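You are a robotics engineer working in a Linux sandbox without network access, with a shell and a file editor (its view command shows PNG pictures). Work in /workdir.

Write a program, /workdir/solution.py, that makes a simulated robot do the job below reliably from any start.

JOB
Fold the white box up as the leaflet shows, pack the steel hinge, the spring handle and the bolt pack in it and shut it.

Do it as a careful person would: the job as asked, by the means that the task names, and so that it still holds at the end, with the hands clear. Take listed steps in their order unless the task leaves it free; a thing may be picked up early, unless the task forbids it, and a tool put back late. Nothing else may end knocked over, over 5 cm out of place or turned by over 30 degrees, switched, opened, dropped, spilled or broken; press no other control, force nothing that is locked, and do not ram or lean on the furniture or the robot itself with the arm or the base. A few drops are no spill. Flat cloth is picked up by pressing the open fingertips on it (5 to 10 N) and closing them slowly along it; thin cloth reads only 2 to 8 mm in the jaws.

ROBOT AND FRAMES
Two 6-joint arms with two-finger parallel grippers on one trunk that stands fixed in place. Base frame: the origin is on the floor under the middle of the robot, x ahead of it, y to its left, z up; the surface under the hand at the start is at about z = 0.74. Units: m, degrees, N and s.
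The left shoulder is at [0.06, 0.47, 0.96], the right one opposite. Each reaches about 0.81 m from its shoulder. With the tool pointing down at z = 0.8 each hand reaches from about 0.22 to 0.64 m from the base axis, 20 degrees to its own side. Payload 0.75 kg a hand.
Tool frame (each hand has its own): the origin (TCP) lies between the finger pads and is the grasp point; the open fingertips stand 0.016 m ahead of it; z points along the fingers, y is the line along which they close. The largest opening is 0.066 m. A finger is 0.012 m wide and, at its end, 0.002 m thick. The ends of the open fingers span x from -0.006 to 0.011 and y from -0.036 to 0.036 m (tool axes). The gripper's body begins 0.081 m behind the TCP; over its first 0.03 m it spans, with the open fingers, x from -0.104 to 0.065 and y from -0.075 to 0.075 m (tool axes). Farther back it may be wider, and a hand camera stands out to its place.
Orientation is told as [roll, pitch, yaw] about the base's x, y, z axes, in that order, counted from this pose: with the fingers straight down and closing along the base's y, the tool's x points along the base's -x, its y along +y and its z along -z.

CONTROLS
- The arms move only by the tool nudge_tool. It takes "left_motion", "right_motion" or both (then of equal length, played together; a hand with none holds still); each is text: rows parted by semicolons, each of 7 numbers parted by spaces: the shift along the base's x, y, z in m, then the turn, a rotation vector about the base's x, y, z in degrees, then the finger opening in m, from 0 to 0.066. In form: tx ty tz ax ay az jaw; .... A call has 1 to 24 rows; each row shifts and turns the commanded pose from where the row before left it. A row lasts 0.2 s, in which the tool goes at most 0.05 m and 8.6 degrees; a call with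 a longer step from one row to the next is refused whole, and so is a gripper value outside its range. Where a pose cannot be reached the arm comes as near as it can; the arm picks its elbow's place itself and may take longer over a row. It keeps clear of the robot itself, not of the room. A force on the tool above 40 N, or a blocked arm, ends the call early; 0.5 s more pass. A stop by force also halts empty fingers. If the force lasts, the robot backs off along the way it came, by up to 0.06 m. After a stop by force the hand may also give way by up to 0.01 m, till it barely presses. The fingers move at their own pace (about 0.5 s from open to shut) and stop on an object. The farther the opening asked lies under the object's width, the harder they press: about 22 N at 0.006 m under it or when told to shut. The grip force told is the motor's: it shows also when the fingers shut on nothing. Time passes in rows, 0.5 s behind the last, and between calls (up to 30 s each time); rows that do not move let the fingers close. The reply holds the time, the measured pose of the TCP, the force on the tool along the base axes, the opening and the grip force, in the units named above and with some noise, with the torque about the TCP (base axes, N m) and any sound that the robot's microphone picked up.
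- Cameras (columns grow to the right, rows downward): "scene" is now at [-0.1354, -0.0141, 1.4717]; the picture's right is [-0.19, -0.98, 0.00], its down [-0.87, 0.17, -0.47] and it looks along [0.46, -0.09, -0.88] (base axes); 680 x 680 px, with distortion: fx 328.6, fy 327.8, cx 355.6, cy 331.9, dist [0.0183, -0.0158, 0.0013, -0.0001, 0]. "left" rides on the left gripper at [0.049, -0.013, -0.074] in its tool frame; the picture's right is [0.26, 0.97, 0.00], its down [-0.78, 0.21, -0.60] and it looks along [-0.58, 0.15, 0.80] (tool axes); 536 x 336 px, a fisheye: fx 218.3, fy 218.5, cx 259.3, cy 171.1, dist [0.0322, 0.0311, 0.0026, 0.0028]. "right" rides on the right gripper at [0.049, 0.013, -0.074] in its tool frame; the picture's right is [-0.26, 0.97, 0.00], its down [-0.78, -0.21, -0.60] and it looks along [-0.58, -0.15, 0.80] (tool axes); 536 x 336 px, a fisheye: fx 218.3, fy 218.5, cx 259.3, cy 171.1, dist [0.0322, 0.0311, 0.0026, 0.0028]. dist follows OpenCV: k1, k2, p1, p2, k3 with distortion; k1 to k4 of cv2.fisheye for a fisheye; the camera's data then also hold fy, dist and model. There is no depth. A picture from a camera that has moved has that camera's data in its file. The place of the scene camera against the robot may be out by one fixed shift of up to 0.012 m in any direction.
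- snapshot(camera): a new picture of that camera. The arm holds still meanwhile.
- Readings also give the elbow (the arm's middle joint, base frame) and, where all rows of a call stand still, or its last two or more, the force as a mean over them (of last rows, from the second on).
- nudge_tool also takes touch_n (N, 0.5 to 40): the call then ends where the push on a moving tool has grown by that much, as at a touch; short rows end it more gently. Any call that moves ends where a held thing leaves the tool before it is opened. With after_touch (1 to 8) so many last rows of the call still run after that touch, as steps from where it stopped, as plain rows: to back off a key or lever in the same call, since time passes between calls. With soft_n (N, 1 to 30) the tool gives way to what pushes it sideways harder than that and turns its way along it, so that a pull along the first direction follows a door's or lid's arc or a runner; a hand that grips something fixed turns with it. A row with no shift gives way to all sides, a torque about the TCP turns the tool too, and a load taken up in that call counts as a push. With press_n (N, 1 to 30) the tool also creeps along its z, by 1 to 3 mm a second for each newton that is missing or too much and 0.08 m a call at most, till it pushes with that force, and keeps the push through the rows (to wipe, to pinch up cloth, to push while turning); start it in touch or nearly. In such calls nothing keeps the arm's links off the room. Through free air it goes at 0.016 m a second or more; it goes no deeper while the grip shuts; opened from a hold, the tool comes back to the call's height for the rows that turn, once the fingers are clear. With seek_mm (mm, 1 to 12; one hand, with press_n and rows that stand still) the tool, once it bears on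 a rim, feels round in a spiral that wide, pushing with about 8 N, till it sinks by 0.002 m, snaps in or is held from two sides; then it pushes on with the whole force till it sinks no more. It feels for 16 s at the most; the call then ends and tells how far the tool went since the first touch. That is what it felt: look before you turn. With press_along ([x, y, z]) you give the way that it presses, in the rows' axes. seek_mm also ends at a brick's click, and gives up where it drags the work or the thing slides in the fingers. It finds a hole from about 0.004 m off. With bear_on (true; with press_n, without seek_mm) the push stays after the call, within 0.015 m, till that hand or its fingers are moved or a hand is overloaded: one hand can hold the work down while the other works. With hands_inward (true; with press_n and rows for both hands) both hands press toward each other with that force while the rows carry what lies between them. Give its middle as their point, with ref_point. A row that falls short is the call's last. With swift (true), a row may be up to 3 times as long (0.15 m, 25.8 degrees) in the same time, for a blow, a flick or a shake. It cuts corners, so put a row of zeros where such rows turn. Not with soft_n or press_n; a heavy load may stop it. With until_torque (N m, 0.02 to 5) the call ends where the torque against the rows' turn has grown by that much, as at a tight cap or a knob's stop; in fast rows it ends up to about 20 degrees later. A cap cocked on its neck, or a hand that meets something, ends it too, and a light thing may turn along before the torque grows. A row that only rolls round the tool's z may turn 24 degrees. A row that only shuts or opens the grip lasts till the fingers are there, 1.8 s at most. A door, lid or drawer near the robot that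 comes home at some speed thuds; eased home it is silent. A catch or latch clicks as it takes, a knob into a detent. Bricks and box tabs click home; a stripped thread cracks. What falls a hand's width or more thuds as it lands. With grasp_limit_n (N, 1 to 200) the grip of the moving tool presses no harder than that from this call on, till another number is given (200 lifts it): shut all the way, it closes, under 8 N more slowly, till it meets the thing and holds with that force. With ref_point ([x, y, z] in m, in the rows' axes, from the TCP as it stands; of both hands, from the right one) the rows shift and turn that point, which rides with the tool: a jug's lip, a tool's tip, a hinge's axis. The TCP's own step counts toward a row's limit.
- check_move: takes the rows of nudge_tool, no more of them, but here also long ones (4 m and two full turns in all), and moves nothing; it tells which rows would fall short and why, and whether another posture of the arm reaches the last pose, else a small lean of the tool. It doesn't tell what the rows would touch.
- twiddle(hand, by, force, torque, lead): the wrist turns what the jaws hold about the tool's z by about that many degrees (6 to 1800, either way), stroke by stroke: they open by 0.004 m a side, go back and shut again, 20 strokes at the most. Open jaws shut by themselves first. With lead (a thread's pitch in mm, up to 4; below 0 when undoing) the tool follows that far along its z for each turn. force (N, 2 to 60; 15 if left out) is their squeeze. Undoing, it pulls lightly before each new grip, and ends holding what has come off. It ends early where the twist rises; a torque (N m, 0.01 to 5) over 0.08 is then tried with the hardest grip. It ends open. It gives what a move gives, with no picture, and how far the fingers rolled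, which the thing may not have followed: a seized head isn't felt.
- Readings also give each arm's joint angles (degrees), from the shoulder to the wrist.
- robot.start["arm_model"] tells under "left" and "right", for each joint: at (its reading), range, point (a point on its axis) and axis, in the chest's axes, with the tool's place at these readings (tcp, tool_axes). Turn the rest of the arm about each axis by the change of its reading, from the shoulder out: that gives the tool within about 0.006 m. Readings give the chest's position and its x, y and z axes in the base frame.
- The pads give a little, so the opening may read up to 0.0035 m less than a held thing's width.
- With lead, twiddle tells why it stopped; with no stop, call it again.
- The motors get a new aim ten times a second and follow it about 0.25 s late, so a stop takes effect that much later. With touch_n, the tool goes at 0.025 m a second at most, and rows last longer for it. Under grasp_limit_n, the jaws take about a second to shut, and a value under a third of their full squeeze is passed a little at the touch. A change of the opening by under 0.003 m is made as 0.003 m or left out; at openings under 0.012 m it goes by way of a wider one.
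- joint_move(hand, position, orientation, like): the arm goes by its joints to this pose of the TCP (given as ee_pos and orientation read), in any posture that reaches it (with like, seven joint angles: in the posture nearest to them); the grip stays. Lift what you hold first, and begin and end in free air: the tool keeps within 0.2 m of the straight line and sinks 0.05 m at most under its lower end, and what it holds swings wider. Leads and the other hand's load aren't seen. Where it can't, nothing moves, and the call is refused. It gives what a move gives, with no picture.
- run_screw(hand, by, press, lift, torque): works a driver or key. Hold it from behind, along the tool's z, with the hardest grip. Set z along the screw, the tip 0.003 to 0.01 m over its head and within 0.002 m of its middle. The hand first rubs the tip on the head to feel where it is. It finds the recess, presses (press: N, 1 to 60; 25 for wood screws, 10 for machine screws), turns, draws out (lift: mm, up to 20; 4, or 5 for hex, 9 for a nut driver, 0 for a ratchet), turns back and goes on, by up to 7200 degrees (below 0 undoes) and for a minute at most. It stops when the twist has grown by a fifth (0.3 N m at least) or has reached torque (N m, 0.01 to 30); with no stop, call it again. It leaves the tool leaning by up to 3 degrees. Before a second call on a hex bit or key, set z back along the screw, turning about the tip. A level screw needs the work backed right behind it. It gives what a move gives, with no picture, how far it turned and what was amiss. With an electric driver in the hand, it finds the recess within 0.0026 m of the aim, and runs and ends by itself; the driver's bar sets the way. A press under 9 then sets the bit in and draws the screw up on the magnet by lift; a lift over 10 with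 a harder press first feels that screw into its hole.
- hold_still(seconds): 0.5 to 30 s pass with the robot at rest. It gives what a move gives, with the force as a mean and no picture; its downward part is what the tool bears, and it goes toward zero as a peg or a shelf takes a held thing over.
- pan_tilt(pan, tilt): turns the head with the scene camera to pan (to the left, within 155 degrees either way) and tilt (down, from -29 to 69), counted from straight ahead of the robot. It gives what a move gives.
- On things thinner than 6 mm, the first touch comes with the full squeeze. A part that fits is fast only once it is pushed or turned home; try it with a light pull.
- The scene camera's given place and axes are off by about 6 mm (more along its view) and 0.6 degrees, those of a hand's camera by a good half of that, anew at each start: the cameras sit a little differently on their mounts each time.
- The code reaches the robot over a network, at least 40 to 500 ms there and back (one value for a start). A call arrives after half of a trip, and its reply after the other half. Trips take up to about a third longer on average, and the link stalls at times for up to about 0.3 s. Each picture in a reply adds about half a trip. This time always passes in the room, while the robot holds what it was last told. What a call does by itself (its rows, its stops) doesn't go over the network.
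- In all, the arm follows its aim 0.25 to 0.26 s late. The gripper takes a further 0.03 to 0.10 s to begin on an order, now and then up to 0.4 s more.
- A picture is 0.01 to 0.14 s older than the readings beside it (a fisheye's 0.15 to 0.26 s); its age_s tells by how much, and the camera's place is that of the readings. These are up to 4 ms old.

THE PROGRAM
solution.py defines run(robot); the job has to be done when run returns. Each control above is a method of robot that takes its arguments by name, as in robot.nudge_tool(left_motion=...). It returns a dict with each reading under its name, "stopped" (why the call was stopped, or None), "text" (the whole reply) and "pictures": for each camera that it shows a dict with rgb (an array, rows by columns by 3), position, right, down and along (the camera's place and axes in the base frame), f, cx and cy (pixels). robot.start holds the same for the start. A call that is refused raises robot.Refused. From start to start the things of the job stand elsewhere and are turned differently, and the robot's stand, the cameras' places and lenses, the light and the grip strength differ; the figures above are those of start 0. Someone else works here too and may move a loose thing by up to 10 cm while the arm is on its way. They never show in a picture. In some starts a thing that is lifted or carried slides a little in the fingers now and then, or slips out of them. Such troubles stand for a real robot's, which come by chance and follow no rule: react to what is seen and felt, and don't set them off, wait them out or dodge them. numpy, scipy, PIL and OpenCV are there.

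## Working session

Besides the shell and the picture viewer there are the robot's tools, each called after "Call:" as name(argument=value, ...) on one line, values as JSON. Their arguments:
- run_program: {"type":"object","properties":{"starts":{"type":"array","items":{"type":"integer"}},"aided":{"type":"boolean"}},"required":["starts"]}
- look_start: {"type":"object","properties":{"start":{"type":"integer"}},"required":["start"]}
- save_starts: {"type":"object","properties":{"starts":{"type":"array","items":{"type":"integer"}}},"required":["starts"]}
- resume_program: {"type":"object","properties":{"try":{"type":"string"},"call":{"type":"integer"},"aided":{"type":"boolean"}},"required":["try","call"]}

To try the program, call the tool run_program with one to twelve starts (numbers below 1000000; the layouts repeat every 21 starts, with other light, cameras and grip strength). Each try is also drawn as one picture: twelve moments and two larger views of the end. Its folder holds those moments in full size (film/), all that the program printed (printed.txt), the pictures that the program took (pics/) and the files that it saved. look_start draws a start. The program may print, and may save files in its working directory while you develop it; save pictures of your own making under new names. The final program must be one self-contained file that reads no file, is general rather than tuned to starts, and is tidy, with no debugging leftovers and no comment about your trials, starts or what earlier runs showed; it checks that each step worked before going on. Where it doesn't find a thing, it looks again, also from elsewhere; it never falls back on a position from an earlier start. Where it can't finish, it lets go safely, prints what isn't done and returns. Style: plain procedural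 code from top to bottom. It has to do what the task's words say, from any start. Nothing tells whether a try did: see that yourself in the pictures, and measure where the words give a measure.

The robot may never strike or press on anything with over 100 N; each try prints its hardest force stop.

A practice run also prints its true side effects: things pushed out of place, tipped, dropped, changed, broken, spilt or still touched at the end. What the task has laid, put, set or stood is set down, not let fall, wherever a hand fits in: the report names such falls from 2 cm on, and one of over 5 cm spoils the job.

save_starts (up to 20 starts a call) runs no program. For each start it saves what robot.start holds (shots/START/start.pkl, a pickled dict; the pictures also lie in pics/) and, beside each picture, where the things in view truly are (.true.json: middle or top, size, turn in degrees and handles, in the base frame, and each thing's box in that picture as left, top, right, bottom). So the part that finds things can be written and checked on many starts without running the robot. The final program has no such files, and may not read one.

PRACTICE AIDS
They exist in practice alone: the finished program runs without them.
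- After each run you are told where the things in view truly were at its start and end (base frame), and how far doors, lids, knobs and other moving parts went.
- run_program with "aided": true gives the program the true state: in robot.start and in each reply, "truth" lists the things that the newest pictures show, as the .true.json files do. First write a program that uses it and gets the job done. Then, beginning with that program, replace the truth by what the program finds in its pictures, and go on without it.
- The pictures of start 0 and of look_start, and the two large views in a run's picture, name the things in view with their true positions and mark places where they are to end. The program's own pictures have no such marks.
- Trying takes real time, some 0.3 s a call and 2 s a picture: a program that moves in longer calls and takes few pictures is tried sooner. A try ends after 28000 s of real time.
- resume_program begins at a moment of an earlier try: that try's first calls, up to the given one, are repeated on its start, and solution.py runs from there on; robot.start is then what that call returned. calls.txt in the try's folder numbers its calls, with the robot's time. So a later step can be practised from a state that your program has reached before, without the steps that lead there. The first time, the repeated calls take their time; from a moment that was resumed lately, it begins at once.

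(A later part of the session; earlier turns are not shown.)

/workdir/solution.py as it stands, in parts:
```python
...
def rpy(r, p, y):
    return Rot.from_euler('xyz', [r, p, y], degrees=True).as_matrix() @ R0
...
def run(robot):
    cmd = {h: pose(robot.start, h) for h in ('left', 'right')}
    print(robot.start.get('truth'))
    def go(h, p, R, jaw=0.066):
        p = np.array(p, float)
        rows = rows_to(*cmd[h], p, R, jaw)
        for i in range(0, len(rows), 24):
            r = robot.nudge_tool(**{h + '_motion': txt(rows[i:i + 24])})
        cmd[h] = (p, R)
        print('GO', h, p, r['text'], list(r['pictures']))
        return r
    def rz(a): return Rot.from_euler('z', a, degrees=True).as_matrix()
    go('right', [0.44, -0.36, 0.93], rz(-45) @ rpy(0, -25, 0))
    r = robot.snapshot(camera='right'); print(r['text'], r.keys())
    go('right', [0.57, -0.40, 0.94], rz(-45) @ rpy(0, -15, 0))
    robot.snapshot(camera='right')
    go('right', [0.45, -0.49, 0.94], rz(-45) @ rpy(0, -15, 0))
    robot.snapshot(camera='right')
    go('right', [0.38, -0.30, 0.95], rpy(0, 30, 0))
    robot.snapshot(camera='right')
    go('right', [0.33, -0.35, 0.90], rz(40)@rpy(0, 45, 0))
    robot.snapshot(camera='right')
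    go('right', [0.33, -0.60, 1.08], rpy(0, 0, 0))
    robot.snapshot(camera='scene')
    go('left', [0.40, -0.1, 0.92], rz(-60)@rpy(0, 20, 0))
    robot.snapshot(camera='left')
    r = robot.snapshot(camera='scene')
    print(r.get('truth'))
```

Call:
run_program(starts=[0], aided=true)

```text
start 0: the program ran to its end; ended at 15 s after 15 calls; force stops 0; side effects: none; picture: runs/002_start0/film.png
truly, at the start (base frame, m): white box middle [0.38, -0.182, 0.741], turned 129.0 degrees; steel hinge middle [0.465, 0.036, 0.749], turned -128.0 degrees; white box inside top [0.378, -0.183, 0.743], turned 129.0 degrees; spring handle middle [0.573, 0.006, 0.752], turned -145.0 degrees; bolt pack middle [0.629, -0.087, 0.75], turned -159.0 degrees; white box right front ear middle [0.393, -0.026, 0.741], turned to -0.0 degrees (shut 90.0, open 0.0); leaflet middle [0.538, -0.493, 0.873], turned -141.0 degrees; white box left side middle [0.45, -0.27, 0.741], turned to -0.0 degrees (shut 90.0, open 0.0); white box left back ear middle [0.366, -0.337, 0.741], turned to 0.0 degrees (shut 90.0, open 0.0); white box inner wall middle [0.511, -0.077, 0.741], turned to -0.0 degrees (shut 90.0, open 0.0); white box left front ear middle [0.534, -0.203, 0.741], turned to -0.0 degrees (shut 90.0, open 0.0); white box wall top middle [0.488, -0.095, 0.741], turned to -0.0 degrees (shut 90.0, open 0.0); white box back wall middle [0.295, -0.249, 0.741], turned to -0.0 degrees (shut 90.0, open 0.0); white box right side middle [0.309, -0.093, 0.741], turned to -0.0 degrees (shut 90.0, open 0.0); white box left lid wing middle [0.276, -0.396, 0.741], turned to 0.0 degrees (shut 90.0, open 0.0); white box front wall middle [0.464, -0.114, 0.741], turned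 to -0.0 degrees (shut 90.0, open 0.0)
truly, at the end (base frame, m): white box middle [0.38, -0.182, 0.741], turned 129.0 degrees; steel hinge middle [0.465, 0.036, 0.749], turned -128.0 degrees; white box inside top [0.378, -0.183, 0.743], turned 129.0 degrees; spring handle middle [0.573, 0.006, 0.752], turned -145.0 degrees; bolt pack middle [0.629, -0.087, 0.75], turned -159.0 degrees; white box right front ear middle [0.393, -0.026, 0.741], turned to -0.0 degrees (shut 90.0, open 0.0); white box inner wall middle [0.511, -0.077, 0.741], turned to -0.0 degrees (shut 90.0, open 0.0); white box wall top middle [0.488, -0.095, 0.741], turned to -0.0 degrees (shut 90.0, open 0.0); white box right side middle [0.309, -0.093, 0.741], turned to -0.0 degrees (shut 90.0, open 0.0); white box front wall middle [0.464, -0.114, 0.741], turned to -0.0 degrees (shut 90.0, open 0.0); white box right back ear middle [0.225, -0.16, 0.741], turned to 0.0 degrees (shut 90.0, open 0.0); leaflet middle [0.538, -0.493, 0.873], turned -141.0 degrees; white box left front ear middle [0.534, -0.203, 0.741], turned to -0.0 degrees (shut 90.0, open 0.0); white box back wall middle [0.295, -0.249, 0.741], turned to -0.0 degrees (shut 90.0, open 0.0); white box left side middle [0.45, -0.27, 0.741], turned to -0.0 degrees (shut 90.0, open 0.0); white box left lid wing middle [0.276, -0.396, 0.741], turned to 0.0 degrees (shut 90.0, open 0.0)
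truly, parts that move: white box right front ear turns from 90 (shut) to 0 (open) degrees: -0 at the start, -0 to -0 on the way, -0 at the end; white box left side turns from 90 (shut) to 0 (open) degrees: -0 at the start, -0 to -0 on the way, -0 at the end; white box left back ear turns from 90 (shut) to 0 (open) degrees: 0 at the start, 0 to 0 on the way, 0 at the end; white box inner wall turns from 90 (shut) to 0 (open) degrees: -0 at the start, -0 to -0 on the way, -0 at the end; white box left front ear turns from 90 (shut) to 0 (open) degrees: -0 at the start, -0 to -0 on the way, -0 at the end; white box wall top turns from 90 (shut) to 0 (open) degrees: -0 at the start, -0 to -0 on the way, -0 at the end; white box back wall turns from 90 (shut) to 0 (open) degrees: -0 at the start, -0 to -0 on the way, -0 at the end; white box right side turns from 90 (shut) to 0 (open) degrees: -0 at the start, -0 to -0 on the way, -0 at the end
146, 0.126], 'yaw': 129.0}, {'name': 'spring handle', 'centre': [0.573, 0.006, 0.752], 'size': [0.1, 0.024, 0.024], 'yaw': -145.0, 'tilt': 0, 'foot_top_z': [0.74, 0.764]}, {'name': 'bolt pack', 'centre': [0.629, -0.087, 0.75], 'size': [0.055, 0.04, 0.02], 'yaw': -159.0, 'tilt': 0, 'foot_top_z': [0.74, 0.76]}, {'name': 'white box right front ear', 'centre': [0.393, -0.026, 0.741], 'handles': [[0.414, -0.015, 0.741]], 'moves': 'turns', 'axis': [0.62, -0.78, 0.0], 'pivot': [0.37, -0.044, 0.741], 'now': -0.0, 'shut_open': [90.0, 0.0]}, {'name': 'white box inner wall', 'centre': [0.511, -0.077, 0.741], 'handles': [[0.525, -0.066, 0.741]], 'moves': 'turns', 'axis': [0.62, -0.78, 0.0], 'pivot': [0.49, -0.093, 0.741], 'now': -0.0, 'shut_open': [90.0, 0.0]}, {'name': 'white box wall top', 'centre': [0.488, -0.095, 0.741], 'moves': 'turns', 'axis':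 [0.62, -0.78, 0.0], 'pivot': [0.485, -0.098, 0.741], 'now': -0.0, 'shut_open': [90.0, 0.0]}, {'name': 'white box right side', 'centre': [0.309, -0.093, 0.741], 'moves': 'turns', 'axis': [0.78, 0.62, 0.0], 'pivot': [0.326, -0.114, 0.741], 'now': -0.0, 'shut_open': [90.0, 0.0]}, {'name': 'white box front wall', 'centre': [0.464, -0.114, 0.741], 'moves': 'turns', 'axis': [0.62, -0.78, 0.0], 'pivot': [0.443, -0.131, 0.741], 'now': -0.0, 'shut_open': [90.0, 0.0]}, {'name': 'white box right back ear', 'centre': [0.225, -0.16, 0.741], 'handles': [[0.21, -0.178, 0.741]], 'moves': 'turns', 'axis': [-0.62, 0.78, 0.0], 'pivot': [0.248, -0.142, 0.741], 'now': 0.0, 'shut_open': [90.0, 0.0]}, {'name': 'leaflet', 'centre': [0.538, -0.493, 0.873], 'size': [0.42, 0.193, 0.265], 'yaw': -141.0, 'tilt': 0, 'foot_top_z': [0.74, 1.005]}, {'name': 'white box left front ear', 'centre': [0.534, -0.203, 0.741], 'handles': [[0.545, -0.18, 0.741]], 'moves': 'turns', 'axis': [0.62, -0.78, 0.0], 'pivot': [0.512, -0.222, 0.741], 'now': -0.0, 'shut_open': [90.0, 0.0]}, {'name': 'white box back wall', 'centre': [0.295, -0.249, 0.741], 'moves': 'turns', 'axis': [-0.62, 0.78, 0.0], 'pivot': [0.316, -0.233, 0.741], 'now': -0.0, 'shut_open': [90.0, 0.0]}, {'name': 'white box left side', 'centre': [0.45, -0.27, 0.741], 'moves': 'turns', 'axis': [-0.78, -0.62, 0.0], 'pivot': [0.434, -0.249, 0.741], 'now': -0.0, 'shut_open': [90.0, 0.0]}, {'name': 'white box left lid wing', 'centre': [0.276, -0.396, 0.741], 'handles': [[0.277, -0.416, 0.741]], 'moves': 'turns', 'axis': [-0.78, -0.62, 0.0], 'pivot': [0.266, -0.378, 0.741], 'now': 0.0, 'shut_open': [90.0, 0.0]}]
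```

```bash
cd /workdir; ls -R runs/002_start0; cat runs/002_start0/calls.txt | cut -c1-200; grep -v "^\[{" runs/002_start0/printed.txt | cut -c1-200 | grep -v "left_\|chest\|head" | head -70
```

```text
runs/002_start0:
calls.txt
film
film.png
pics
printed.txt
solution.py

runs/002_start0/film:
00_0s.png
01_0s.png
02_6s.png
03_6s.png
04_13s.png
05_13s.png
06_13s.png
07_13s.png
08_15s.png
09_15s.png
10_15s.png
11_15s.png

runs/002_start0/pics:
000_left.json
000_left.png
000_right.json
000_right.png
000_scene.json
000_scene.png
002_right.json
002_right.png
004_right.json
004_right.png
007_right.json
007_right.png
009_right.json
009_right.png
011_right.json
011_right.png
014_scene.json
014_scene.png
016_left.json
016_left.png
017_scene.json
017_scene.png
1 2.1 s nudge_tool
2 2.3 s snapshot
3 3.8 s nudge_tool
4 4.0 s snapshot
5 5.5 s nudge_tool
6 5.7 s snapshot
7 8.0 s nudge_tool
8 8.2 s snapshot
9 10.1 s nudge_tool
10 10.3 s snapshot
11 12.6 s nudge_tool
12 12.8 s snapshot
13 14.3 s nudge_tool
14 14.5 s snapshot
15 14.7 s snapshot
GO right [ 0.44 -0.36  0.93] clock: 2.1
right_ee_pos: [0.4393, -0.3603, 0.9374]
right_orientation: [0.1, -25.5, -45.2]
right_contact_force: [0.8, -0.4, 2.9]
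right_moment: [0.02, 0.11, -0.03]
right_opening: 0.066
right_grasp_force: 0.1
right_joint angles: [28.2, 6.4, 0.0, 110.1, -28.7, 59.0, 87.3]
right_elbow: [0.1422, -0.4261, 1.2511]
right joints allow a turn about the tool's z of: [80.0, -260.0]
taken dict_keys(['stopped', 'text', 'taken', 'truth', 'pictures'])
GO right [ 0.57 -0.4   0.94] clock: 3.8
right_ee_pos: [0.5654, -0.3995, 0.9388]
right_orientation: [-0.7, -15.6, -45.1]
right_contact_force: [-6.6, -1.4, -1.1]
right_moment: [-0.04, -0.14, 0.06]
right_opening: 0.066
right_grasp_force: 0.0
right_joint angles: [13.2, 27.2, 0.0, 76.0, -14.5, 69.7, 62.6]
right_elbow: [0.2451, -0.4269, 1.2]
right joints allow a turn about the tool's z of: [110.0, -230.0]
GO right [ 0.45 -0.49  0.94] clock: 5.5
right_ee_pos: [0.4496, -0.4883, 0.9373]
right_orientation: [-0.9, -15.2, -44.7]
right_contact_force: [6.2, 0.5, -0.3]
right_moment: [-0.08, 0.1, -0.02]
right_opening: 0.066
right_grasp_force: 0.0
right_joint angles: [3.3, 4.4, 0.0, 110.1, -14.1, 56.7, 55.0]
right_elbow: [0.142, -0.465, 1.255]
right joints allow a turn about the tool's z of: [120.0, -230.0]
GO right [ 0.38 -0.3   0.95] clock: 8.0
right_ee_pos: [0.3777, -0.3001, 0.9524]
right_orientation: [-0.3, 29.5, -0.4]
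right_contact_force: [-7.0, -3.4, -1.0]
right_moment: [-0.02, -0.13, -0.02]
right_opening: 0.066
right_grasp_force: 0.1
right_joint angles: [22.2, 21.2, 0.0, 86.7, 10.8, 99.6, 21.7]
right_elbow: [0.2119, -0.4079, 1.218]
right joints allow a turn about the tool's z of: [150.0, -190.0]
GO right [ 0.33 -0.35  0.9 ] clock: 10.1
right_ee_pos: [0.3301, -0.3498, 0.9055]
right_orientation: [0.7, 44.0, 39.4]
right_contact_force: [1.3, 0.9, 1.8]
right_moment: [-0.04, 0.15, -0.03]
right_opening: 0.066
right_grasp_force: 0.0
right_joint angles: [28.6, 24.3, 0.0, 97.9, -7.0, 101.4, -9.3]
right_elbow: [0.216, -0.3849, 1.2088]
right joints allow a turn about the tool's z of: [180.0, -160.0]
GO right [ 0.33 -0.6   1.08] clock: 12.6
right_ee_pos: [0.328, -0.5963, 1.0765]
right_orientation: [0.9, 1.1, -0.3]
right_contact_force: [0.2, -1.2, -1.7]
right_moment: [0.02, 0.15, -0.04]
right_opening: 0.066
right_grasp_force: 0.2
right_joint angles: [-25.5, -11.0, 0.0, 99.0, 0.4, 93.4, -25.2]
right_elbow: [0.061, -0.47, 1.266]
right joints allow a turn about the tool's z of: [200.0, -150.0]
GO left [ 0.4  -0.1   0.92] clock: 14.3
left hand out of reach, approached as far as the arm can: row 3 (row 3: the arm is stretched; short by 0.008 m and 2.0 degrees)
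right_ee_pos: [0.3285, -0.5962, 1.0775]
right_orientation: [1.0, 0.8, -0.3]
right_contact_force: [-0.2, 0.0, -1.5]
right_moment: [0.0, 0.16, -0.03]
right_opening: 0.066
right_grasp_force: 0.0
right_joint angles: [-25.5, -11.1, 0.0, 98.9, 0.5, 93.3, -25.2]
```

```bash
cd /workdir; cat > dev/mont.py <<'EOF'
import cv2, numpy as np, sys
def mont(files, out, cols=2, scale=1.0, rot=False, gain=1.0):
    ims=[]
    for f in files:
        im=cv2.imread(f)
        if rot: im=im[::-1,::-1]
        im=cv2.resize(im,None,fx=scale,fy=scale,interpolation=cv2.INTER_CUBIC if scale>1 else cv2.INTER_AREA)
        if gain!=1: im=np.clip(255*(im/255.)**(1/gain),0,255).astype(np.uint8)
        cv2.putText(im,f.split('/')[-1][:-4],(5,18),0,0.55,(0,255,255),1)
        ims.append(im)
    H=max(i.shape[0] for i in ims);W=max(i.shape[1] for i in ims)
    ims=[cv2.copyMakeBorder(i,0,H-i.shape[0],0,W-i.shape[1],0) for i in ims]
    while len(ims)%cols: ims.append(np.zeros_like(ims[0]))
    cv2.imwrite(out,np.vstack([np.hstack(ims[i:i+cols]) for i in range(0,len(ims),cols)]))
if __name__=='__main__':
    import argparse
    a=argparse.ArgumentParser();a.add_argument('files',nargs='+');a.add_argument('-o',default='/workdir/dev/m.png');a.add_argument('-c',type=int,default=2);a.add_argument('-s',type=float,default=1);a.add_argument('-r',action='store_true');a.add_argument('-g',type=float,default=1)
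    a=a.parse_args();mont(a.files,a.o,a.c,a.s,a.r,a.g)
EOF
P=runs/002_start0/pics; python3 dev/mont.py $P/002_right.png $P/004_right.png $P/007_right.png $P/009_right.png $P/011_right.png $P/016_left.png -r -s 1.5
```

```text
(no output)
```

View /workdir/dev/m.png

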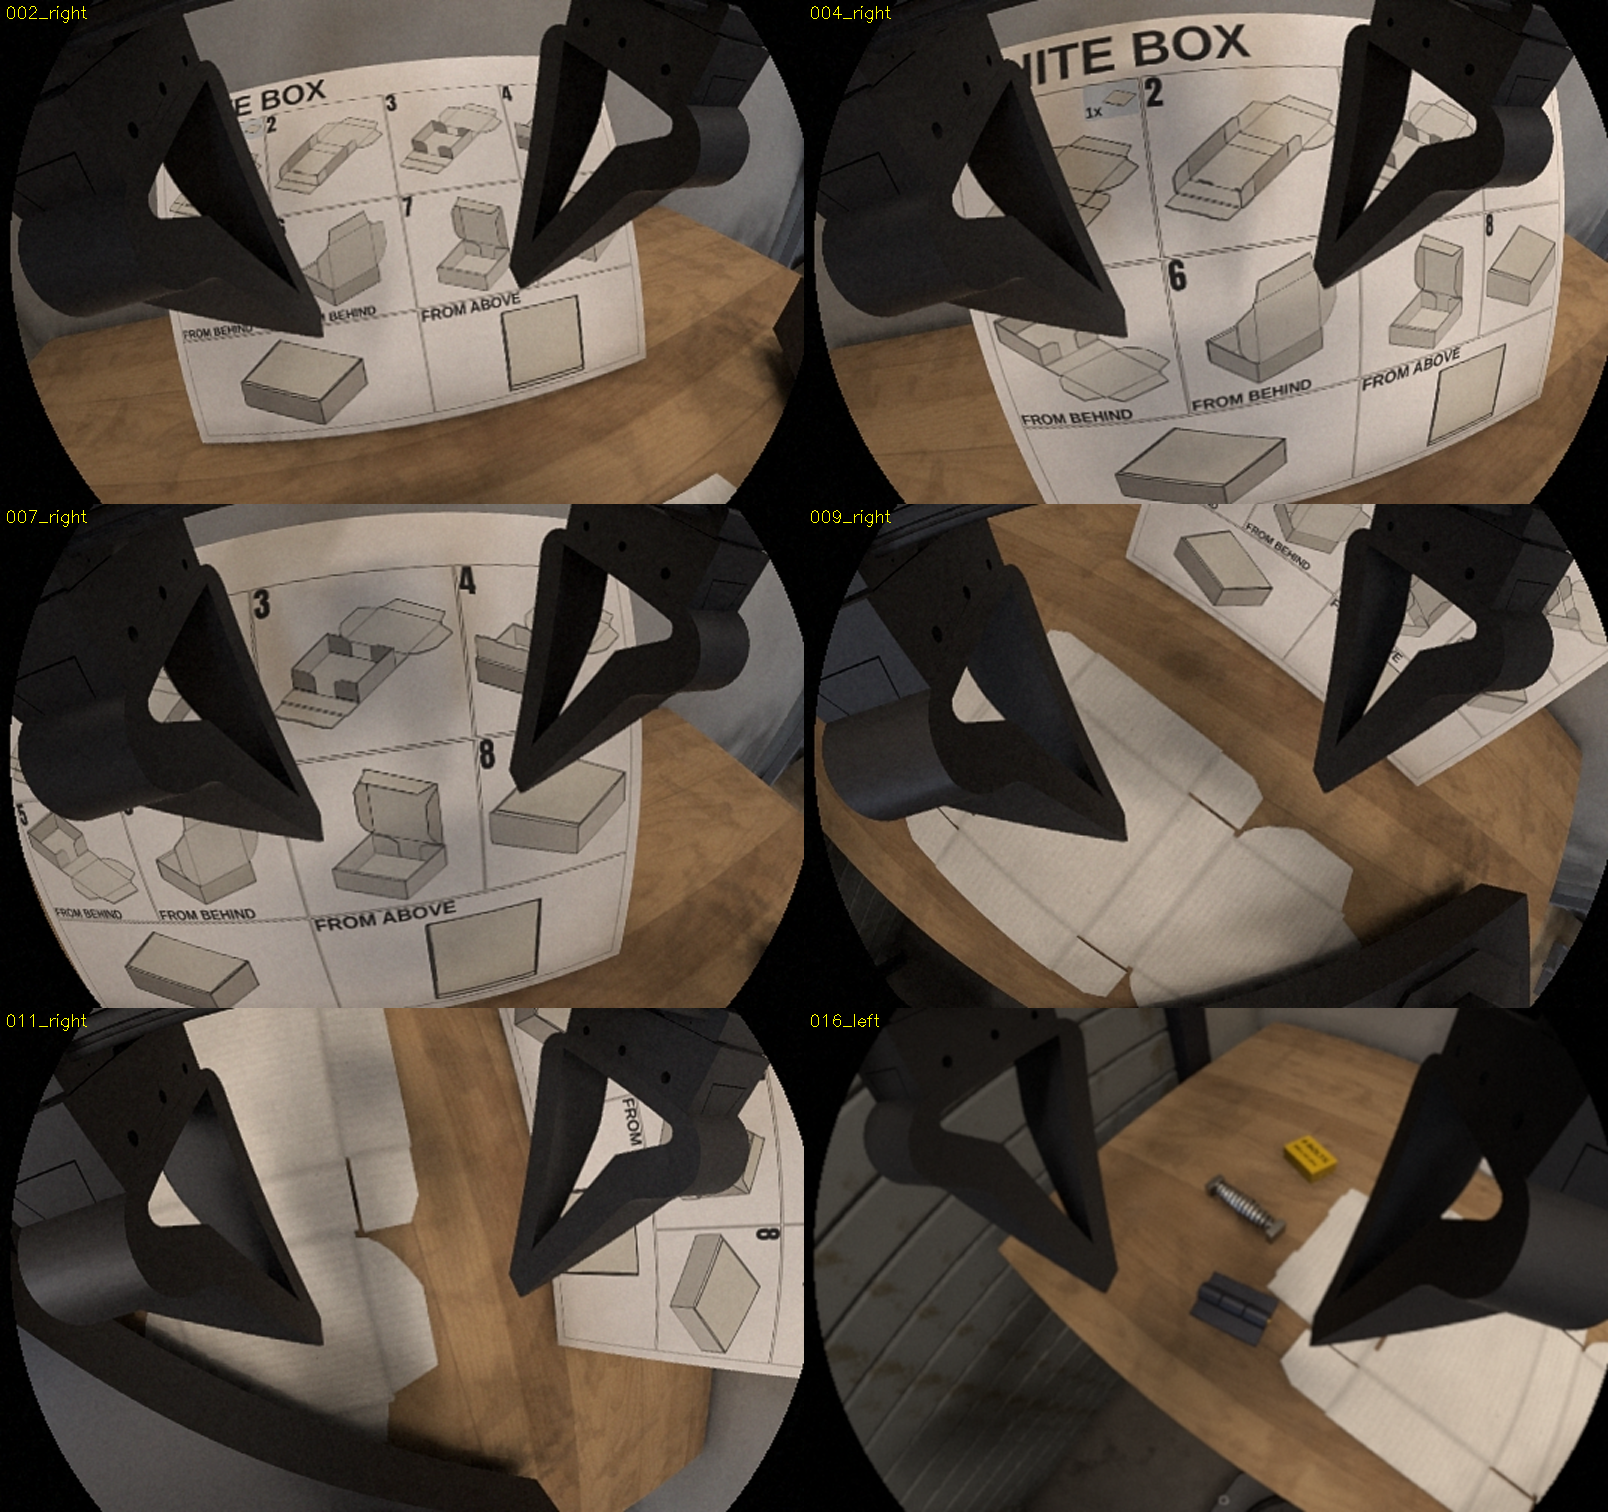

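```bash
cd /workdir; python3 - <<'EOF'
s=open('solution.py').read()
i=s.index("    go('right', [0.44, -0.36")
s=s[:i]+'''
    T={}
    def snap(c):
        r=robot.snapshot(camera=c)
        for t in r['truth']: T[t['name']]=t
    c=np.array([0.538,-0.493,0]); u=np.array([-0.777,-0.629,0]); n=np.array([-0.629,0.777,0])
    go('right', [0.44, -0.36, 0.98], rz(-51) @ rpy(0, -25, 0))
    for a,z,d in [(-0.15,0.96,0.035),(0.15,0.96,0.035),(0.15,0.88,0.08),(0.05,0.88,0.08),(-0.15,0.88,0.08)]:
        go('right', c+a*u+d*n+[0,0,z], rz(-51) @ rpy(0, -25, 0))
        snap('right')
    go('right', [0.40, -0.30, 0.90], rz(0) @ rpy(0, 20, 0))
    go('right', [0.33, -0.33, 0.83], rz(40)@rpy(0, 55, 0))
    snap('right')
    go('right', [0.30, -0.30, 0.82], rz(-120)@rpy(0, 0, 0))
    snap('right')
    go('right', [0.27, -0.33, 0.80], rz(-140)@rpy(0, 0, 0))
    snap('right')
    go('right', [0.33, -0.30, 0.95], rz(-50)@rpy(0, 0, 0))
    go('right', [0.33, -0.60, 1.08], rpy(0, 0, 0))
    snap('scene')
    json.dump(T,open('T.json','w'))
'''
s=s.replace("print('GO', h, p, r['text'], list(r['pictures']))","print('GO', h, p, r['stopped'], r[h+'_ee_pos'], r[h+'_orientation'], [l for l in r['text'].split('\\n') if 'reach' in l])").replace("    print(robot.start.get('truth'))\n","")
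open('solution.py','w').write(s)
EOF
```

```text
(no output)
```

Call:
run_program(starts=[0], aided=true)

```text
start 0: the program ran to its end; ended at 29 s after 21 calls; force stops 0; side effects: none; picture: runs/003_start0/film.png
truly, at the start (base frame, m): white box middle [0.38, -0.182, 0.741], turned 129.0 degrees; steel hinge middle [0.465, 0.036, 0.749], turned -128.0 degrees; white box inside top [0.378, -0.183, 0.743], turned 129.0 degrees; spring handle middle [0.573, 0.006, 0.752], turned -145.0 degrees; bolt pack middle [0.629, -0.087, 0.75], turned -159.0 degrees; white box right front ear middle [0.393, -0.026, 0.741], turned to -0.0 degrees (shut 90.0, open 0.0); leaflet middle [0.538, -0.493, 0.873], turned -141.0 degrees; white box left side middle [0.45, -0.27, 0.741], turned to -0.0 degrees (shut 90.0, open 0.0); white box left back ear middle [0.366, -0.337, 0.741], turned to 0.0 degrees (shut 90.0, open 0.0); white box inner wall middle [0.511, -0.077, 0.741], turned to -0.0 degrees (shut 90.0, open 0.0); white box left front ear middle [0.534, -0.203, 0.741], turned to -0.0 degrees (shut 90.0, open 0.0); white box wall top middle [0.488, -0.095, 0.741], turned to -0.0 degrees (shut 90.0, open 0.0); white box back wall middle [0.295, -0.249, 0.741], turned to -0.0 degrees (shut 90.0, open 0.0); white box right side middle [0.309, -0.093, 0.741], turned to -0.0 degrees (shut 90.0, open 0.0); white box left lid wing middle [0.276, -0.396, 0.741], turned to 0.0 degrees (shut 90.0, open 0.0); white box front wall middle [0.464, -0.114, 0.741], turned to -0.0 degrees (shut 90.0, open 0.0)
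truly, at the end (base frame, m): white box middle [0.38, -0.182, 0.741], turned 129.0 degrees; steel hinge middle [0.465, 0.036, 0.749], turned -128.0 degrees; white box inside top [0.378, -0.183, 0.743], turned 129.0 degrees; spring handle middle [0.573, 0.006, 0.752], turned -145.0 degrees; bolt pack middle [0.629, -0.087, 0.75], turned -159.0 degrees; white box right front ear middle [0.393, -0.026, 0.741], turned to -0.0 degrees (shut 90.0, open 0.0); white box inner wall middle [0.511, -0.077, 0.741], turned to -0.0 degrees (shut 90.0, open 0.0); white box wall top middle [0.488, -0.095, 0.741], turned to -0.0 degrees (shut 90.0, open 0.0); white box right side middle [0.309, -0.093, 0.741], turned to -0.0 degrees (shut 90.0, open 0.0); white box front wall middle [0.464, -0.114, 0.741], turned to -0.0 degrees (shut 90.0, open 0.0); leaflet middle [0.538, -0.493, 0.873], turned -141.0 degrees; white box right back ear middle [0.225, -0.16, 0.741], turned to 0.0 degrees (shut 90.0, open 0.0); white box left lid wing middle [0.276, -0.396, 0.741], turned to 0.0 degrees (shut 90.0, open 0.0); white box left front ear middle [0.534, -0.203, 0.741], turned to -0.0 degrees (shut 90.0, open 0.0); white box left back ear middle [0.366, -0.337, 0.741], turned to 0.0 degrees (shut 90.0, open 0.0); white box back wall middle [0.295, -0.249, 0.741], turned to -0.0 degrees (shut 90.0, open 0.0)
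truly, parts that move: white box right front ear turns from 90 (shut) to 0 (open) degrees: -0 at the start, -0 to -0 on the way, -0 at the end; white box left side turns from 90 (shut) to 0 (open) degrees: -0 at the start, -0 to -0 on the way, -0 at the end; white box left back ear turns from 90 (shut) to 0 (open) degrees: 0 at the start, 0 to 0 on the way, 0 at the end; white box inner wall turns from 90 (shut) to 0 (open) degrees: -0 at the start, -0 to -0 on the way, -0 at the end; white box left front ear turns from 90 (shut) to 0 (open) degrees: -0 at the start, -0 to -0 on the way, -0 at the end; white box wall top turns from 90 (shut) to 0 (open) degrees: -0 at the start, -0 to -0 on the way, -0 at the end; white box back wall turns from 90 (shut) to 0 (open) degrees: -0 at the start, -0 to -0 on the way, -0 at the end; white box right side turns from 90 (shut) to 0 (open) degrees: -0 at the start, -0 to -0 on the way, -0 at the end
GO right [ 0.44 -0.36  0.98] None [0.4408, -0.3605, 0.9809] [-0.6, -25.4, -50.5] []
GO right [ 0.632535 -0.371455  0.96    ] None [0.6274, -0.3693, 0.957] [-0.8, -25.7, -50.4] []
GO right [ 0.399435 -0.560155  0.96    ] None [0.4002, -0.5586, 0.9584] [-0.6, -25.4, -50.7] []
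GO right [ 0.37113 -0.52519  0.88   ] None [0.3712, -0.5254, 0.8891] [0.3, -25.7, -51.4] []
GO right [ 0.44883 -0.46229  0.88   ] None [0.4409, -0.4658, 0.8823] [-0.5, -25.6, -50.4] []
GO right [ 0.60423 -0.33649  0.88   ] None [0.5954, -0.3335, 0.8808] [-0.8, -25.7, -50.5] []
GO right [ 0.4 -0.3  0.9] None [0.401, -0.301, 0.8954] [-0.6, 20.1, -0.6] []
GO right [ 0.33 -0.33  0.83] None [0.3318, -0.3281, 0.835] [0.6, 53.7, 39.5] []
GO right [ 0.3  -0.3   0.82] None [0.2998, -0.3022, 0.8205] [-0.3, -2.0, -120.1] []
GO right [ 0.27 -0.33  0.8 ] None [0.2707, -0.3324, 0.8012] [0.2, -2.2, -140.1] []
GO right [ 0.33 -0.3   0.95] None [0.3267, -0.3025, 0.9455] [-1.2, -0.9, -50.0] []
GO right [ 0.33 -0.6   1.08] None [0.3286, -0.5987, 1.0803] [0.5, -0.1, 0.0] []
```

```bash
cd /workdir; P=runs/003_start0/pics; python3 dev/mont.py $(ls $P/*right.png | tail -n +2) -r -s 1.4; python3 - <<'EOF'
import json,numpy as np
T=json.load(open('/workdir/runs/003_start0/T.json'))
c=np.array([0.38,-0.182]);a=np.radians(128.6)
u=np.array([np.cos(a),np.sin(a)]);v=np.array([np.sin(a),-np.cos(a)])
f=lambda p:np.round([(np.array(p[:2])-c)@v*1000,(np.array(p[:2])-c)@u*1000],1)
for n,t in T.items():
    if 'moves' in t: print(n,'c',f(t['centre']),'piv',f(t['pivot']),[f(h) for h in t.get('handles',[])],t['axis'],t['shut_open'])
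EOF
```

```text
white box right front ear c [107.5 113.8] piv [ 78.3 114.1] [array([130.8, 109.3])] [0.62, -0.78, 0.0] [90.0, 0.0]
white box left front ear c [ 107.3 -112.5] piv [  78.2 -113.6] [array([ 130.2, -101.4])] [0.62, -0.78, 0.0] [90.0, 0.0]
white box left side c [  -0.2 -112.4] piv [  0.4 -86.1] [] [-0.78, -0.62, 0.0] [90.0, 0.0]
white box inner wall c [167.9   0.3] piv [141.5   0.9] [array([185.7,   0.2])] [0.62, -0.78, 0.0] [90.0, 0.0]
white box wall top c [138.7   0.6] piv [1.345e+02 1.000e-01] [] [0.62, -0.78, 0.0] [90.0, 0.0]
white box right side c [  0.  113.9] piv [ 0.2 86.8] [] [0.78, 0.62, 0.0] [90.0, 0.0]
white box front wall c [108.1   0.7] piv [81.1  0.6] [] [0.62, -0.78, 0.0] [90.0, 0.0]
white box left back ear c [-107.6 -112.4] piv [ -77.7 -113.3] [array([-130.1, -102.1])] [-0.62, 0.78, 0.0] [90.0, 0.0]
white box right back ear c [-107.4  113.9] piv [-78.2 113.6] [array([-130.4,  109.2])] [-0.62, 0.78, 0.0] [90.0, 0.0]
white box left lid wing c [-214.8 -102.4] piv [-211.4  -82.1] [array([-226.5, -118.6])] [-0.78, -0.62, 0.0] [90.0, 0.0]
white box lid c [-210.7    0.6] piv [-1.345e+02 -1.000e-01] [] [-0.62, 0.78, 0.0] [90.0, 0.0]
white box back wall c [-108.2    0.7] piv [-81.8   0.1] [] [-0.62, 0.78, 0.0] [90.0, 0.0]
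white box lid flap c [-3.095e+02  1.000e-01] piv [-287.5    0.5] [array([-324.5,    0.6])] [-0.62, 0.78, 0.0] [90.0, 0.0]
white box right lid wing c [-215.   102.5] piv [-211.4   83. ] [array([-226.9,  119.7])] [0.78, 0.62, 0.0] [90.0, 0.0]
```

View /workdir/dev/m.png

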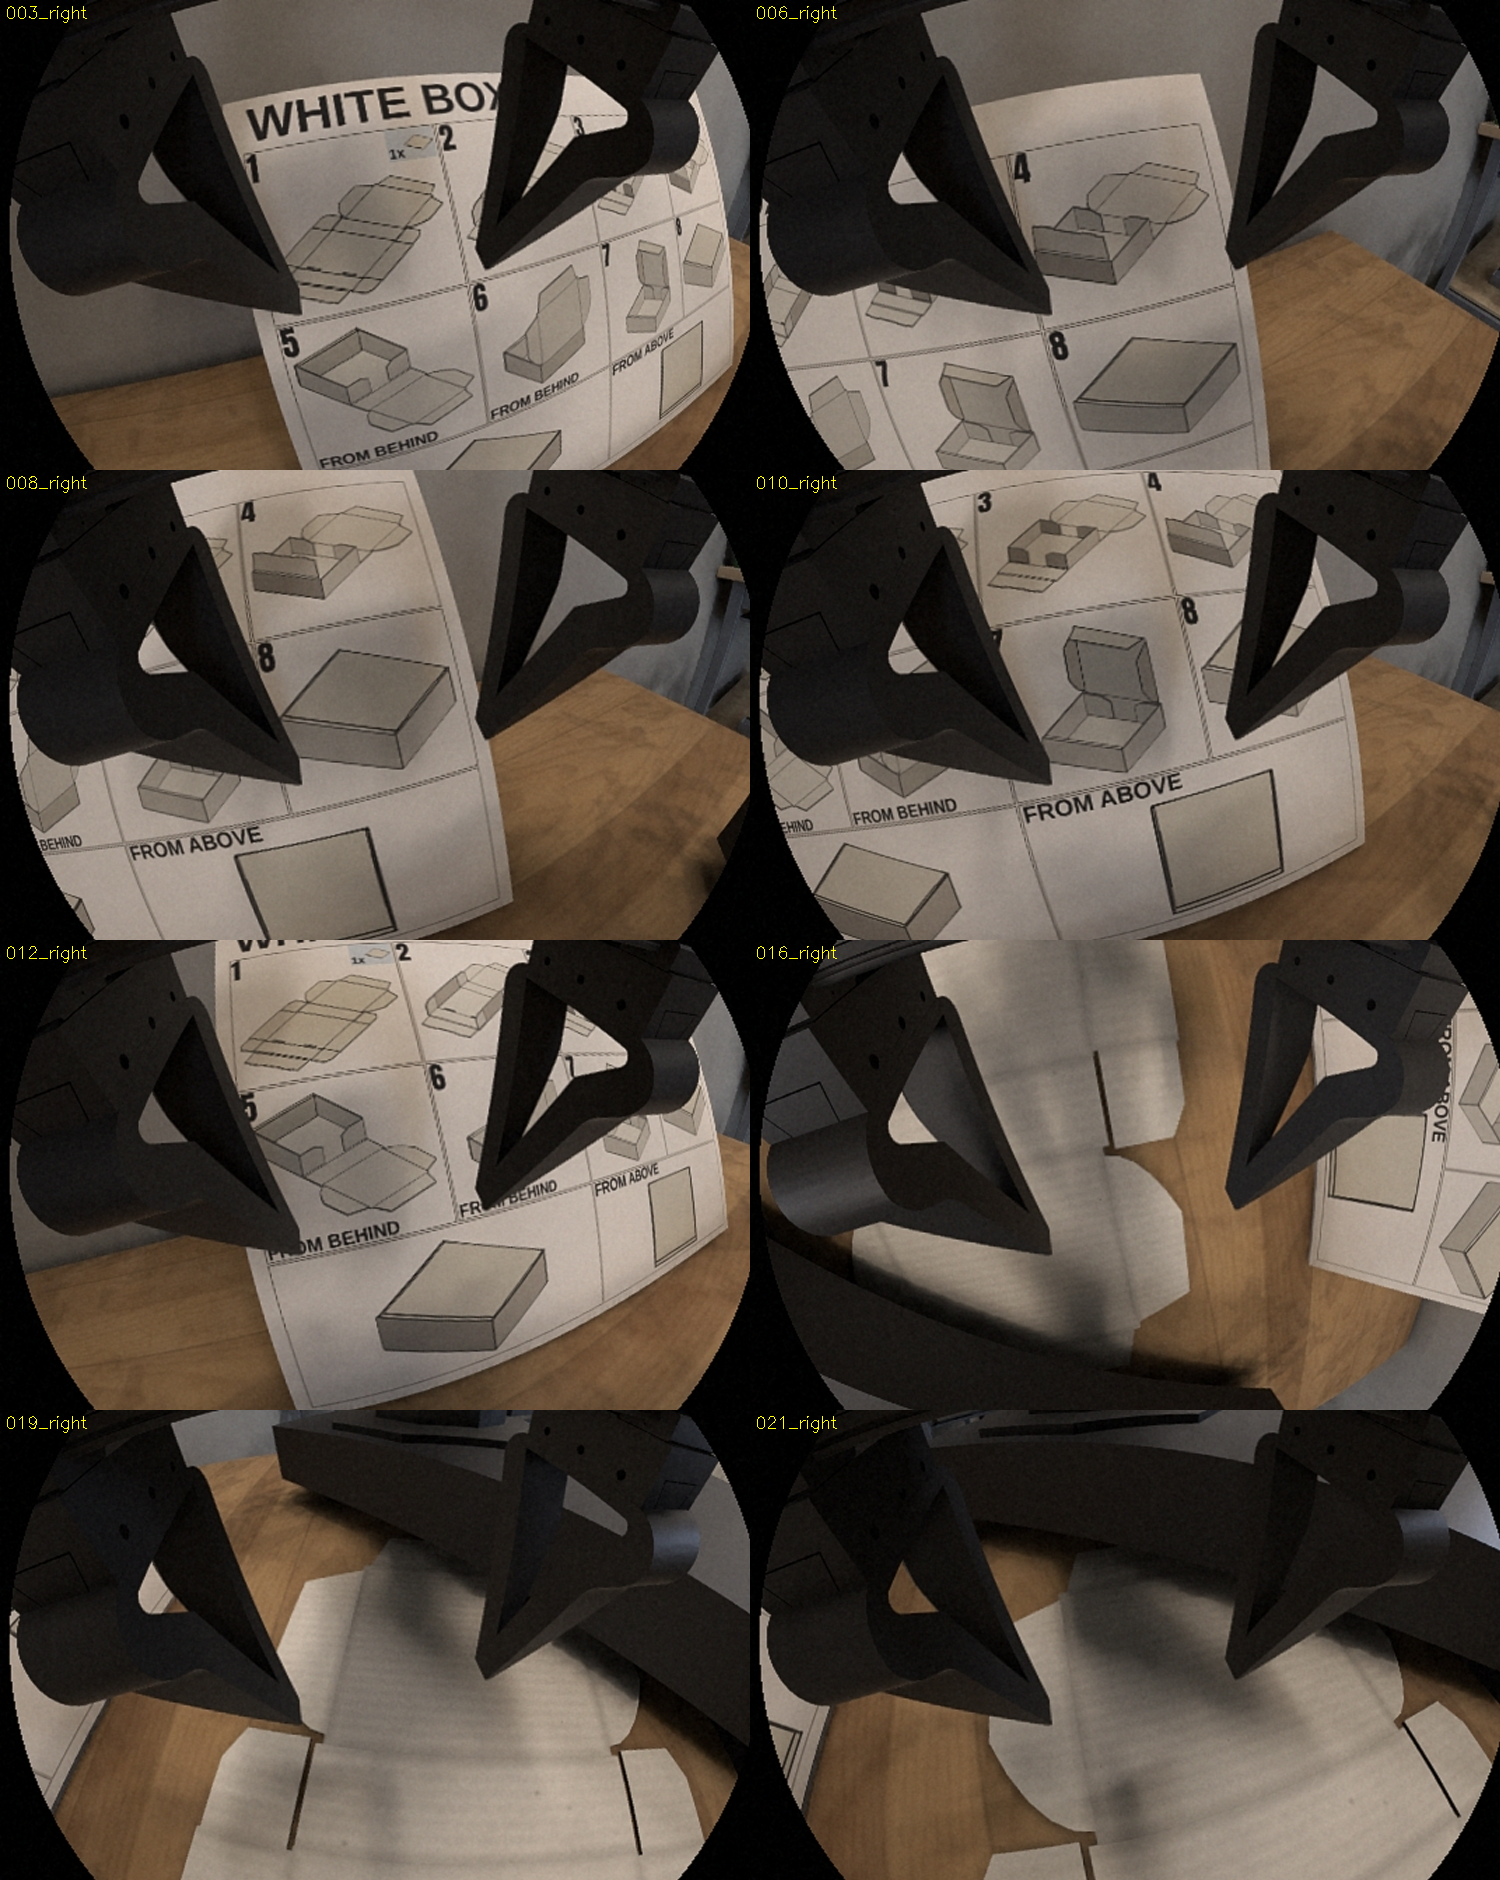

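```bash
cd /workdir; cat > dev/cam.py <<'EOF'
import numpy as np, cv2, json
def load(path):
    c=json.load(open(path[:-4]+'.json')); c['rgb']=cv2.imread(path)[:,:,::-1].copy(); return c
def camRt(c):
    R=np.array([c['right'],c['down'],c['along']],float)
    u,_,v=np.linalg.svd(R)
    return u@v, np.array(c['position'],float)
def proj_c(c,Q):
    x,y,z=Q[...,0],Q[...,1],Q[...,2]; k=c['dist']
    if c['model']=='fisheye':
        r=np.hypot(x,y)+1e-12; t=np.arctan2(r,z); t2=t*t
        s=t*(1+t2*(k[0]+t2*(k[1]+t2*(k[2]+t2*k[3]))))/r
        a,b=x*s,y*s
    else:
        x=x/z;y=y/z;r2=x*x+y*y;g=1+r2*(k[0]+r2*(k[1]+r2*k[4]))
        a=x*g+2*k[2]*x*y+k[3]*(r2+2*x*x); b=y*g+k[2]*(r2+2*y*y)+2*k[3]*x*y
    return np.stack([a*c['f']+c['cx'],b*c['fy']+c['cy']],-1)
def proj(c,P,Rt=None):
    R,t=Rt or camRt(c)
    return proj_c(c,(np.asarray(P,float)-t)@R.T)
def topdown(c,x0,x1,y0,y1,res,z=0.74,Rt=None):
    X,Y=np.meshgrid(np.arange(x1,x0,-res),np.arange(y1,y0,-res),indexing='ij')
    uv=proj(c,np.stack([X,Y,np.full_like(X,z)],-1),Rt).astype(np.float32)
    return cv2.remap(c['rgb'],uv[...,0],uv[...,1],cv2.INTER_CUBIC)
EOF
cd dev; python3 - <<'EOF'
from cam import *
ims=[]
for p in ['../runs/003_start0/pics/'+sorted(f for f in __import__('os').listdir('../runs/003_start0/pics') if f.endswith('scene.png'))[-1]]+[f'../shots/{s}/pics/000_scene.png' for s in (2,8,9,15,18)]:
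    c=load(p); im=topdown(c,0.0,1.0,-0.8,0.4,0.0025)[:,:,::-1].copy()
    im=(255*(im/255.)**0.7).astype(np.uint8)
    for x in np.arange(0,1,0.1):
        cv2.line(im,(0,int((1-x)/0.0025)),(480,int((1-x)/0.0025)),(0,255,0) if abs(x-0.5)<0.01 else (90,120,90),1)
    for y in np.arange(-0.8,0.4,0.1):
        cv2.line(im,(int((0.4-y)/0.0025),0),(int((0.4-y)/0.0025),400),(0,255,0) if abs(y)<0.01 else (90,120,90),1)
    ims.append(im)
cv2.imwrite('m.png',np.vstack([np.hstack(ims[:3]),np.hstack(ims[3:])]))
EOF
```

```text
(no output)
```

View /workdir/dev/m.png

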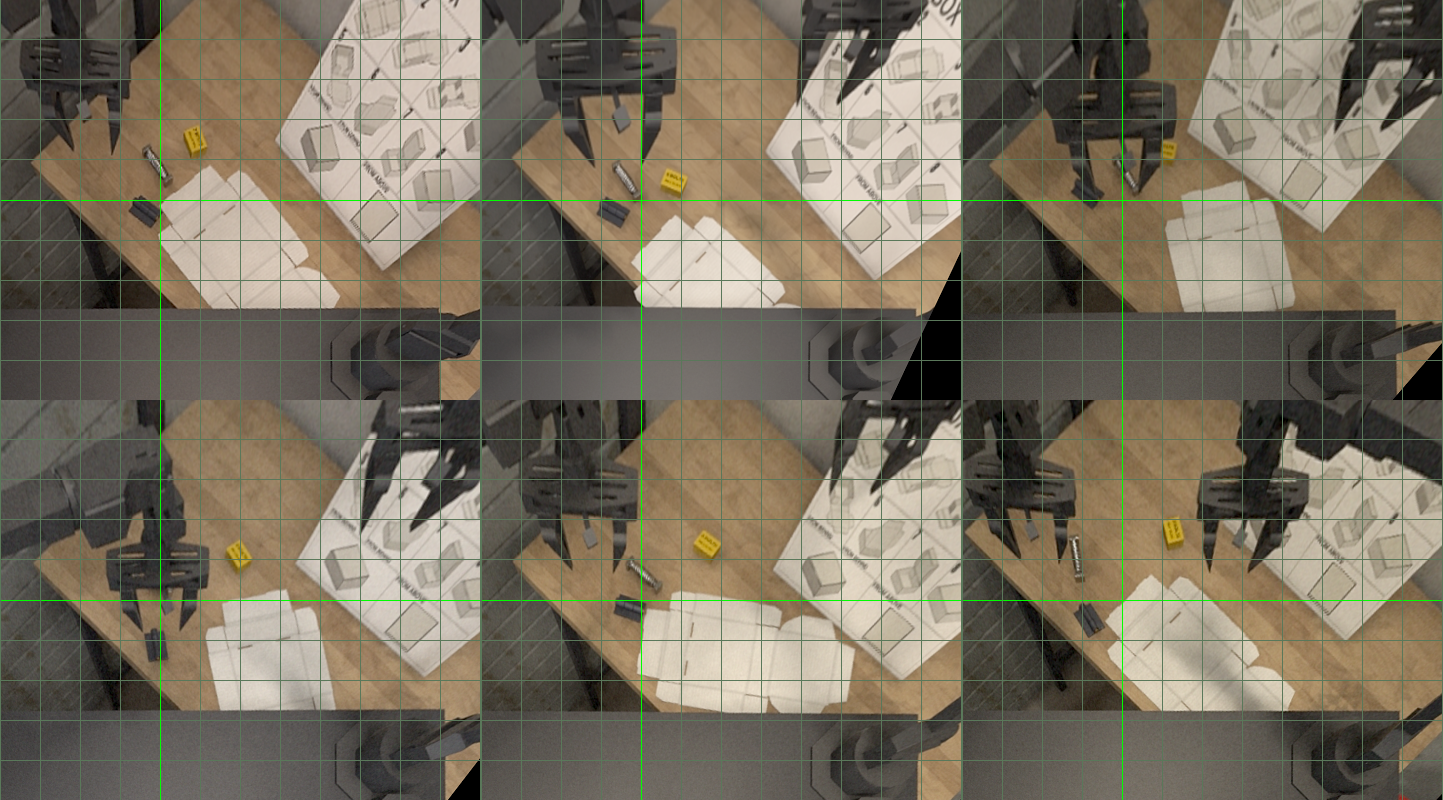

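```bash
cd /workdir/dev; cat > fit0.py <<'EOF'
from cam import *
from scipy.spatial.transform import Rotation as Rot
from scipy.optimize import least_squares
from scipy.ndimage import map_coordinates, gaussian_filter
half=np.array([(191,0),(191,83),(141.5,83),(141.5,86.5),(136.8,86.5),(136.8,128),(118,138),(78.3,138),(78.3,139.5),(-78.3,139.5),(-78.3,138),(-118,138),(-136.8,128),(-136.8,89.5),(-140,83),(-145,100),(-158,114),(-178,122.5),(-265,122.5),(-285,83),(-287.5,80),(-331.5,70),(-331.5,0)])/1000
def outline_pts(half,step=0.005):
    P=[];N=[]
    for sg in (1,-1):
        h=half*[1,sg]
        for a,b in zip(h[:-1],h[1:]):
            L=np.linalg.norm(b-a)
            if L<0.012: continue
            d=(b-a)/L; n=np.array([d[1],-d[0]])*sg
            for s in np.arange(0.003,L-0.002,step): P.append(a+s*d);N.append(n)
    return np.array(P),np.array(N)
def fit(c,box,half=half,zt=0.743):
    x,y,a=box; Rb=Rot.from_euler('z',a,degrees=True).as_matrix()
    P,N=outline_pts(half)
    P=np.c_[P,np.zeros(len(P))]@Rb.T+[x,y,zt]; N=np.c_[N,np.zeros(len(N))]@Rb.T
    im=gaussian_filter(c['rgb'].astype(float),(0.7,0.7,0))+2
    R0,t0=camRt(c)
    f=lambda q:(R0@Rot.from_rotvec(q[:3]).as_matrix().T,t0+q[3:])
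    q=np.zeros(6)
    for w in (30,20,12,6,4,3):
        uv=proj(c,P,f(q)); n=proj(c,P+N*0.001,f(q))-uv; n/=np.linalg.norm(n,axis=1)[:,None]
        s=np.arange(-w-3,w+3.01,0.5)
        S=uv[:,None]+s[None,:,None]*n[:,None]
        B=map_coordinates(im[...,2],[S[...,1],S[...,0]],order=1,cval=1);Rr=map_coordinates(im[...,0],[S[...,1],S[...,0]],order=1,cval=1)
        g=(B[:,4:-8]-B[:,8:-4]); ok=(B[:,:-12]/Rr[:,:-12]>0.72)&(B[:,12:]/Rr[:,12:]<0.66)&(B[:,:-12]>55)&(Rr[:,12:]>40)
        g=g*ok; j=g.argmax(1); good=g.max(1)>8
        tgt=uv+s[6:-6][j][:,None]*n
        r=least_squares(lambda q:np.r_[((proj(c,P[good],f(q))-tgt[good])*n[good]).sum(1),q[:3]/0.1,q[3:]/0.01],q,loss='cauchy',f_scale=max(w/5,0.6));q=r.x
    return f(q),q,good.sum(),np.median(abs(r.fun))
def rect(c,box,Rt,X0,X1,Y0,Y1,res,z=0.743):
    x,y,a=box; Rb=Rot.from_euler('z',a,degrees=True).as_matrix()
    Y,X=np.meshgrid(np.arange(Y1,Y0,-res),np.arange(X0,X1,res),indexing='ij')
    uv=proj(c,np.stack([X,Y,0*X],-1)@Rb.T+[x,y,z],Rt).astype(np.float32)
    return cv2.remap(c['rgb'],uv[...,0],uv[...,1],cv2.INTER_CUBIC)
EOF
cd ..; python3 - <<'EOF'
s=open('solution.py').read()
i=s.index("    c=np.array([0.538")
s=s[:i]+'''
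    go('left', [0.35, 0.3, 1.0], rpy(0,0,0))
    c=np.array([0.38,-0.182,0.743]); a=np.radians(38.6); X=np.array([np.cos(a),np.sin(a),0]); Y=np.array([-np.sin(a),np.cos(a),0])
    for x,y,h,yaw,pit in [(0.18,0,0.10,38.6,20),(0.1,-0.03,0.2,38.6,20),(0.12,-0.06,0.08,-20,10),(0.08,-0.02,0.09,-140,0),(-0.04,-0.05,0.1,-140,0),(-0.15,-0.08,0.07,-140,0),(-0.19,-0.13,0.06,-100,0),(-0.02,-0.11,0.08,-52,10),(0.0,0.0,0.25,-52,20)]:
        r=go('right', c+x*X+y*Y+[0,0,h], rz(yaw) @ rpy(0, pit, 0),0.0)
        snap('right')
'''
open('solution.py','w').write(s)
EOF
```

```text
(no output)
```

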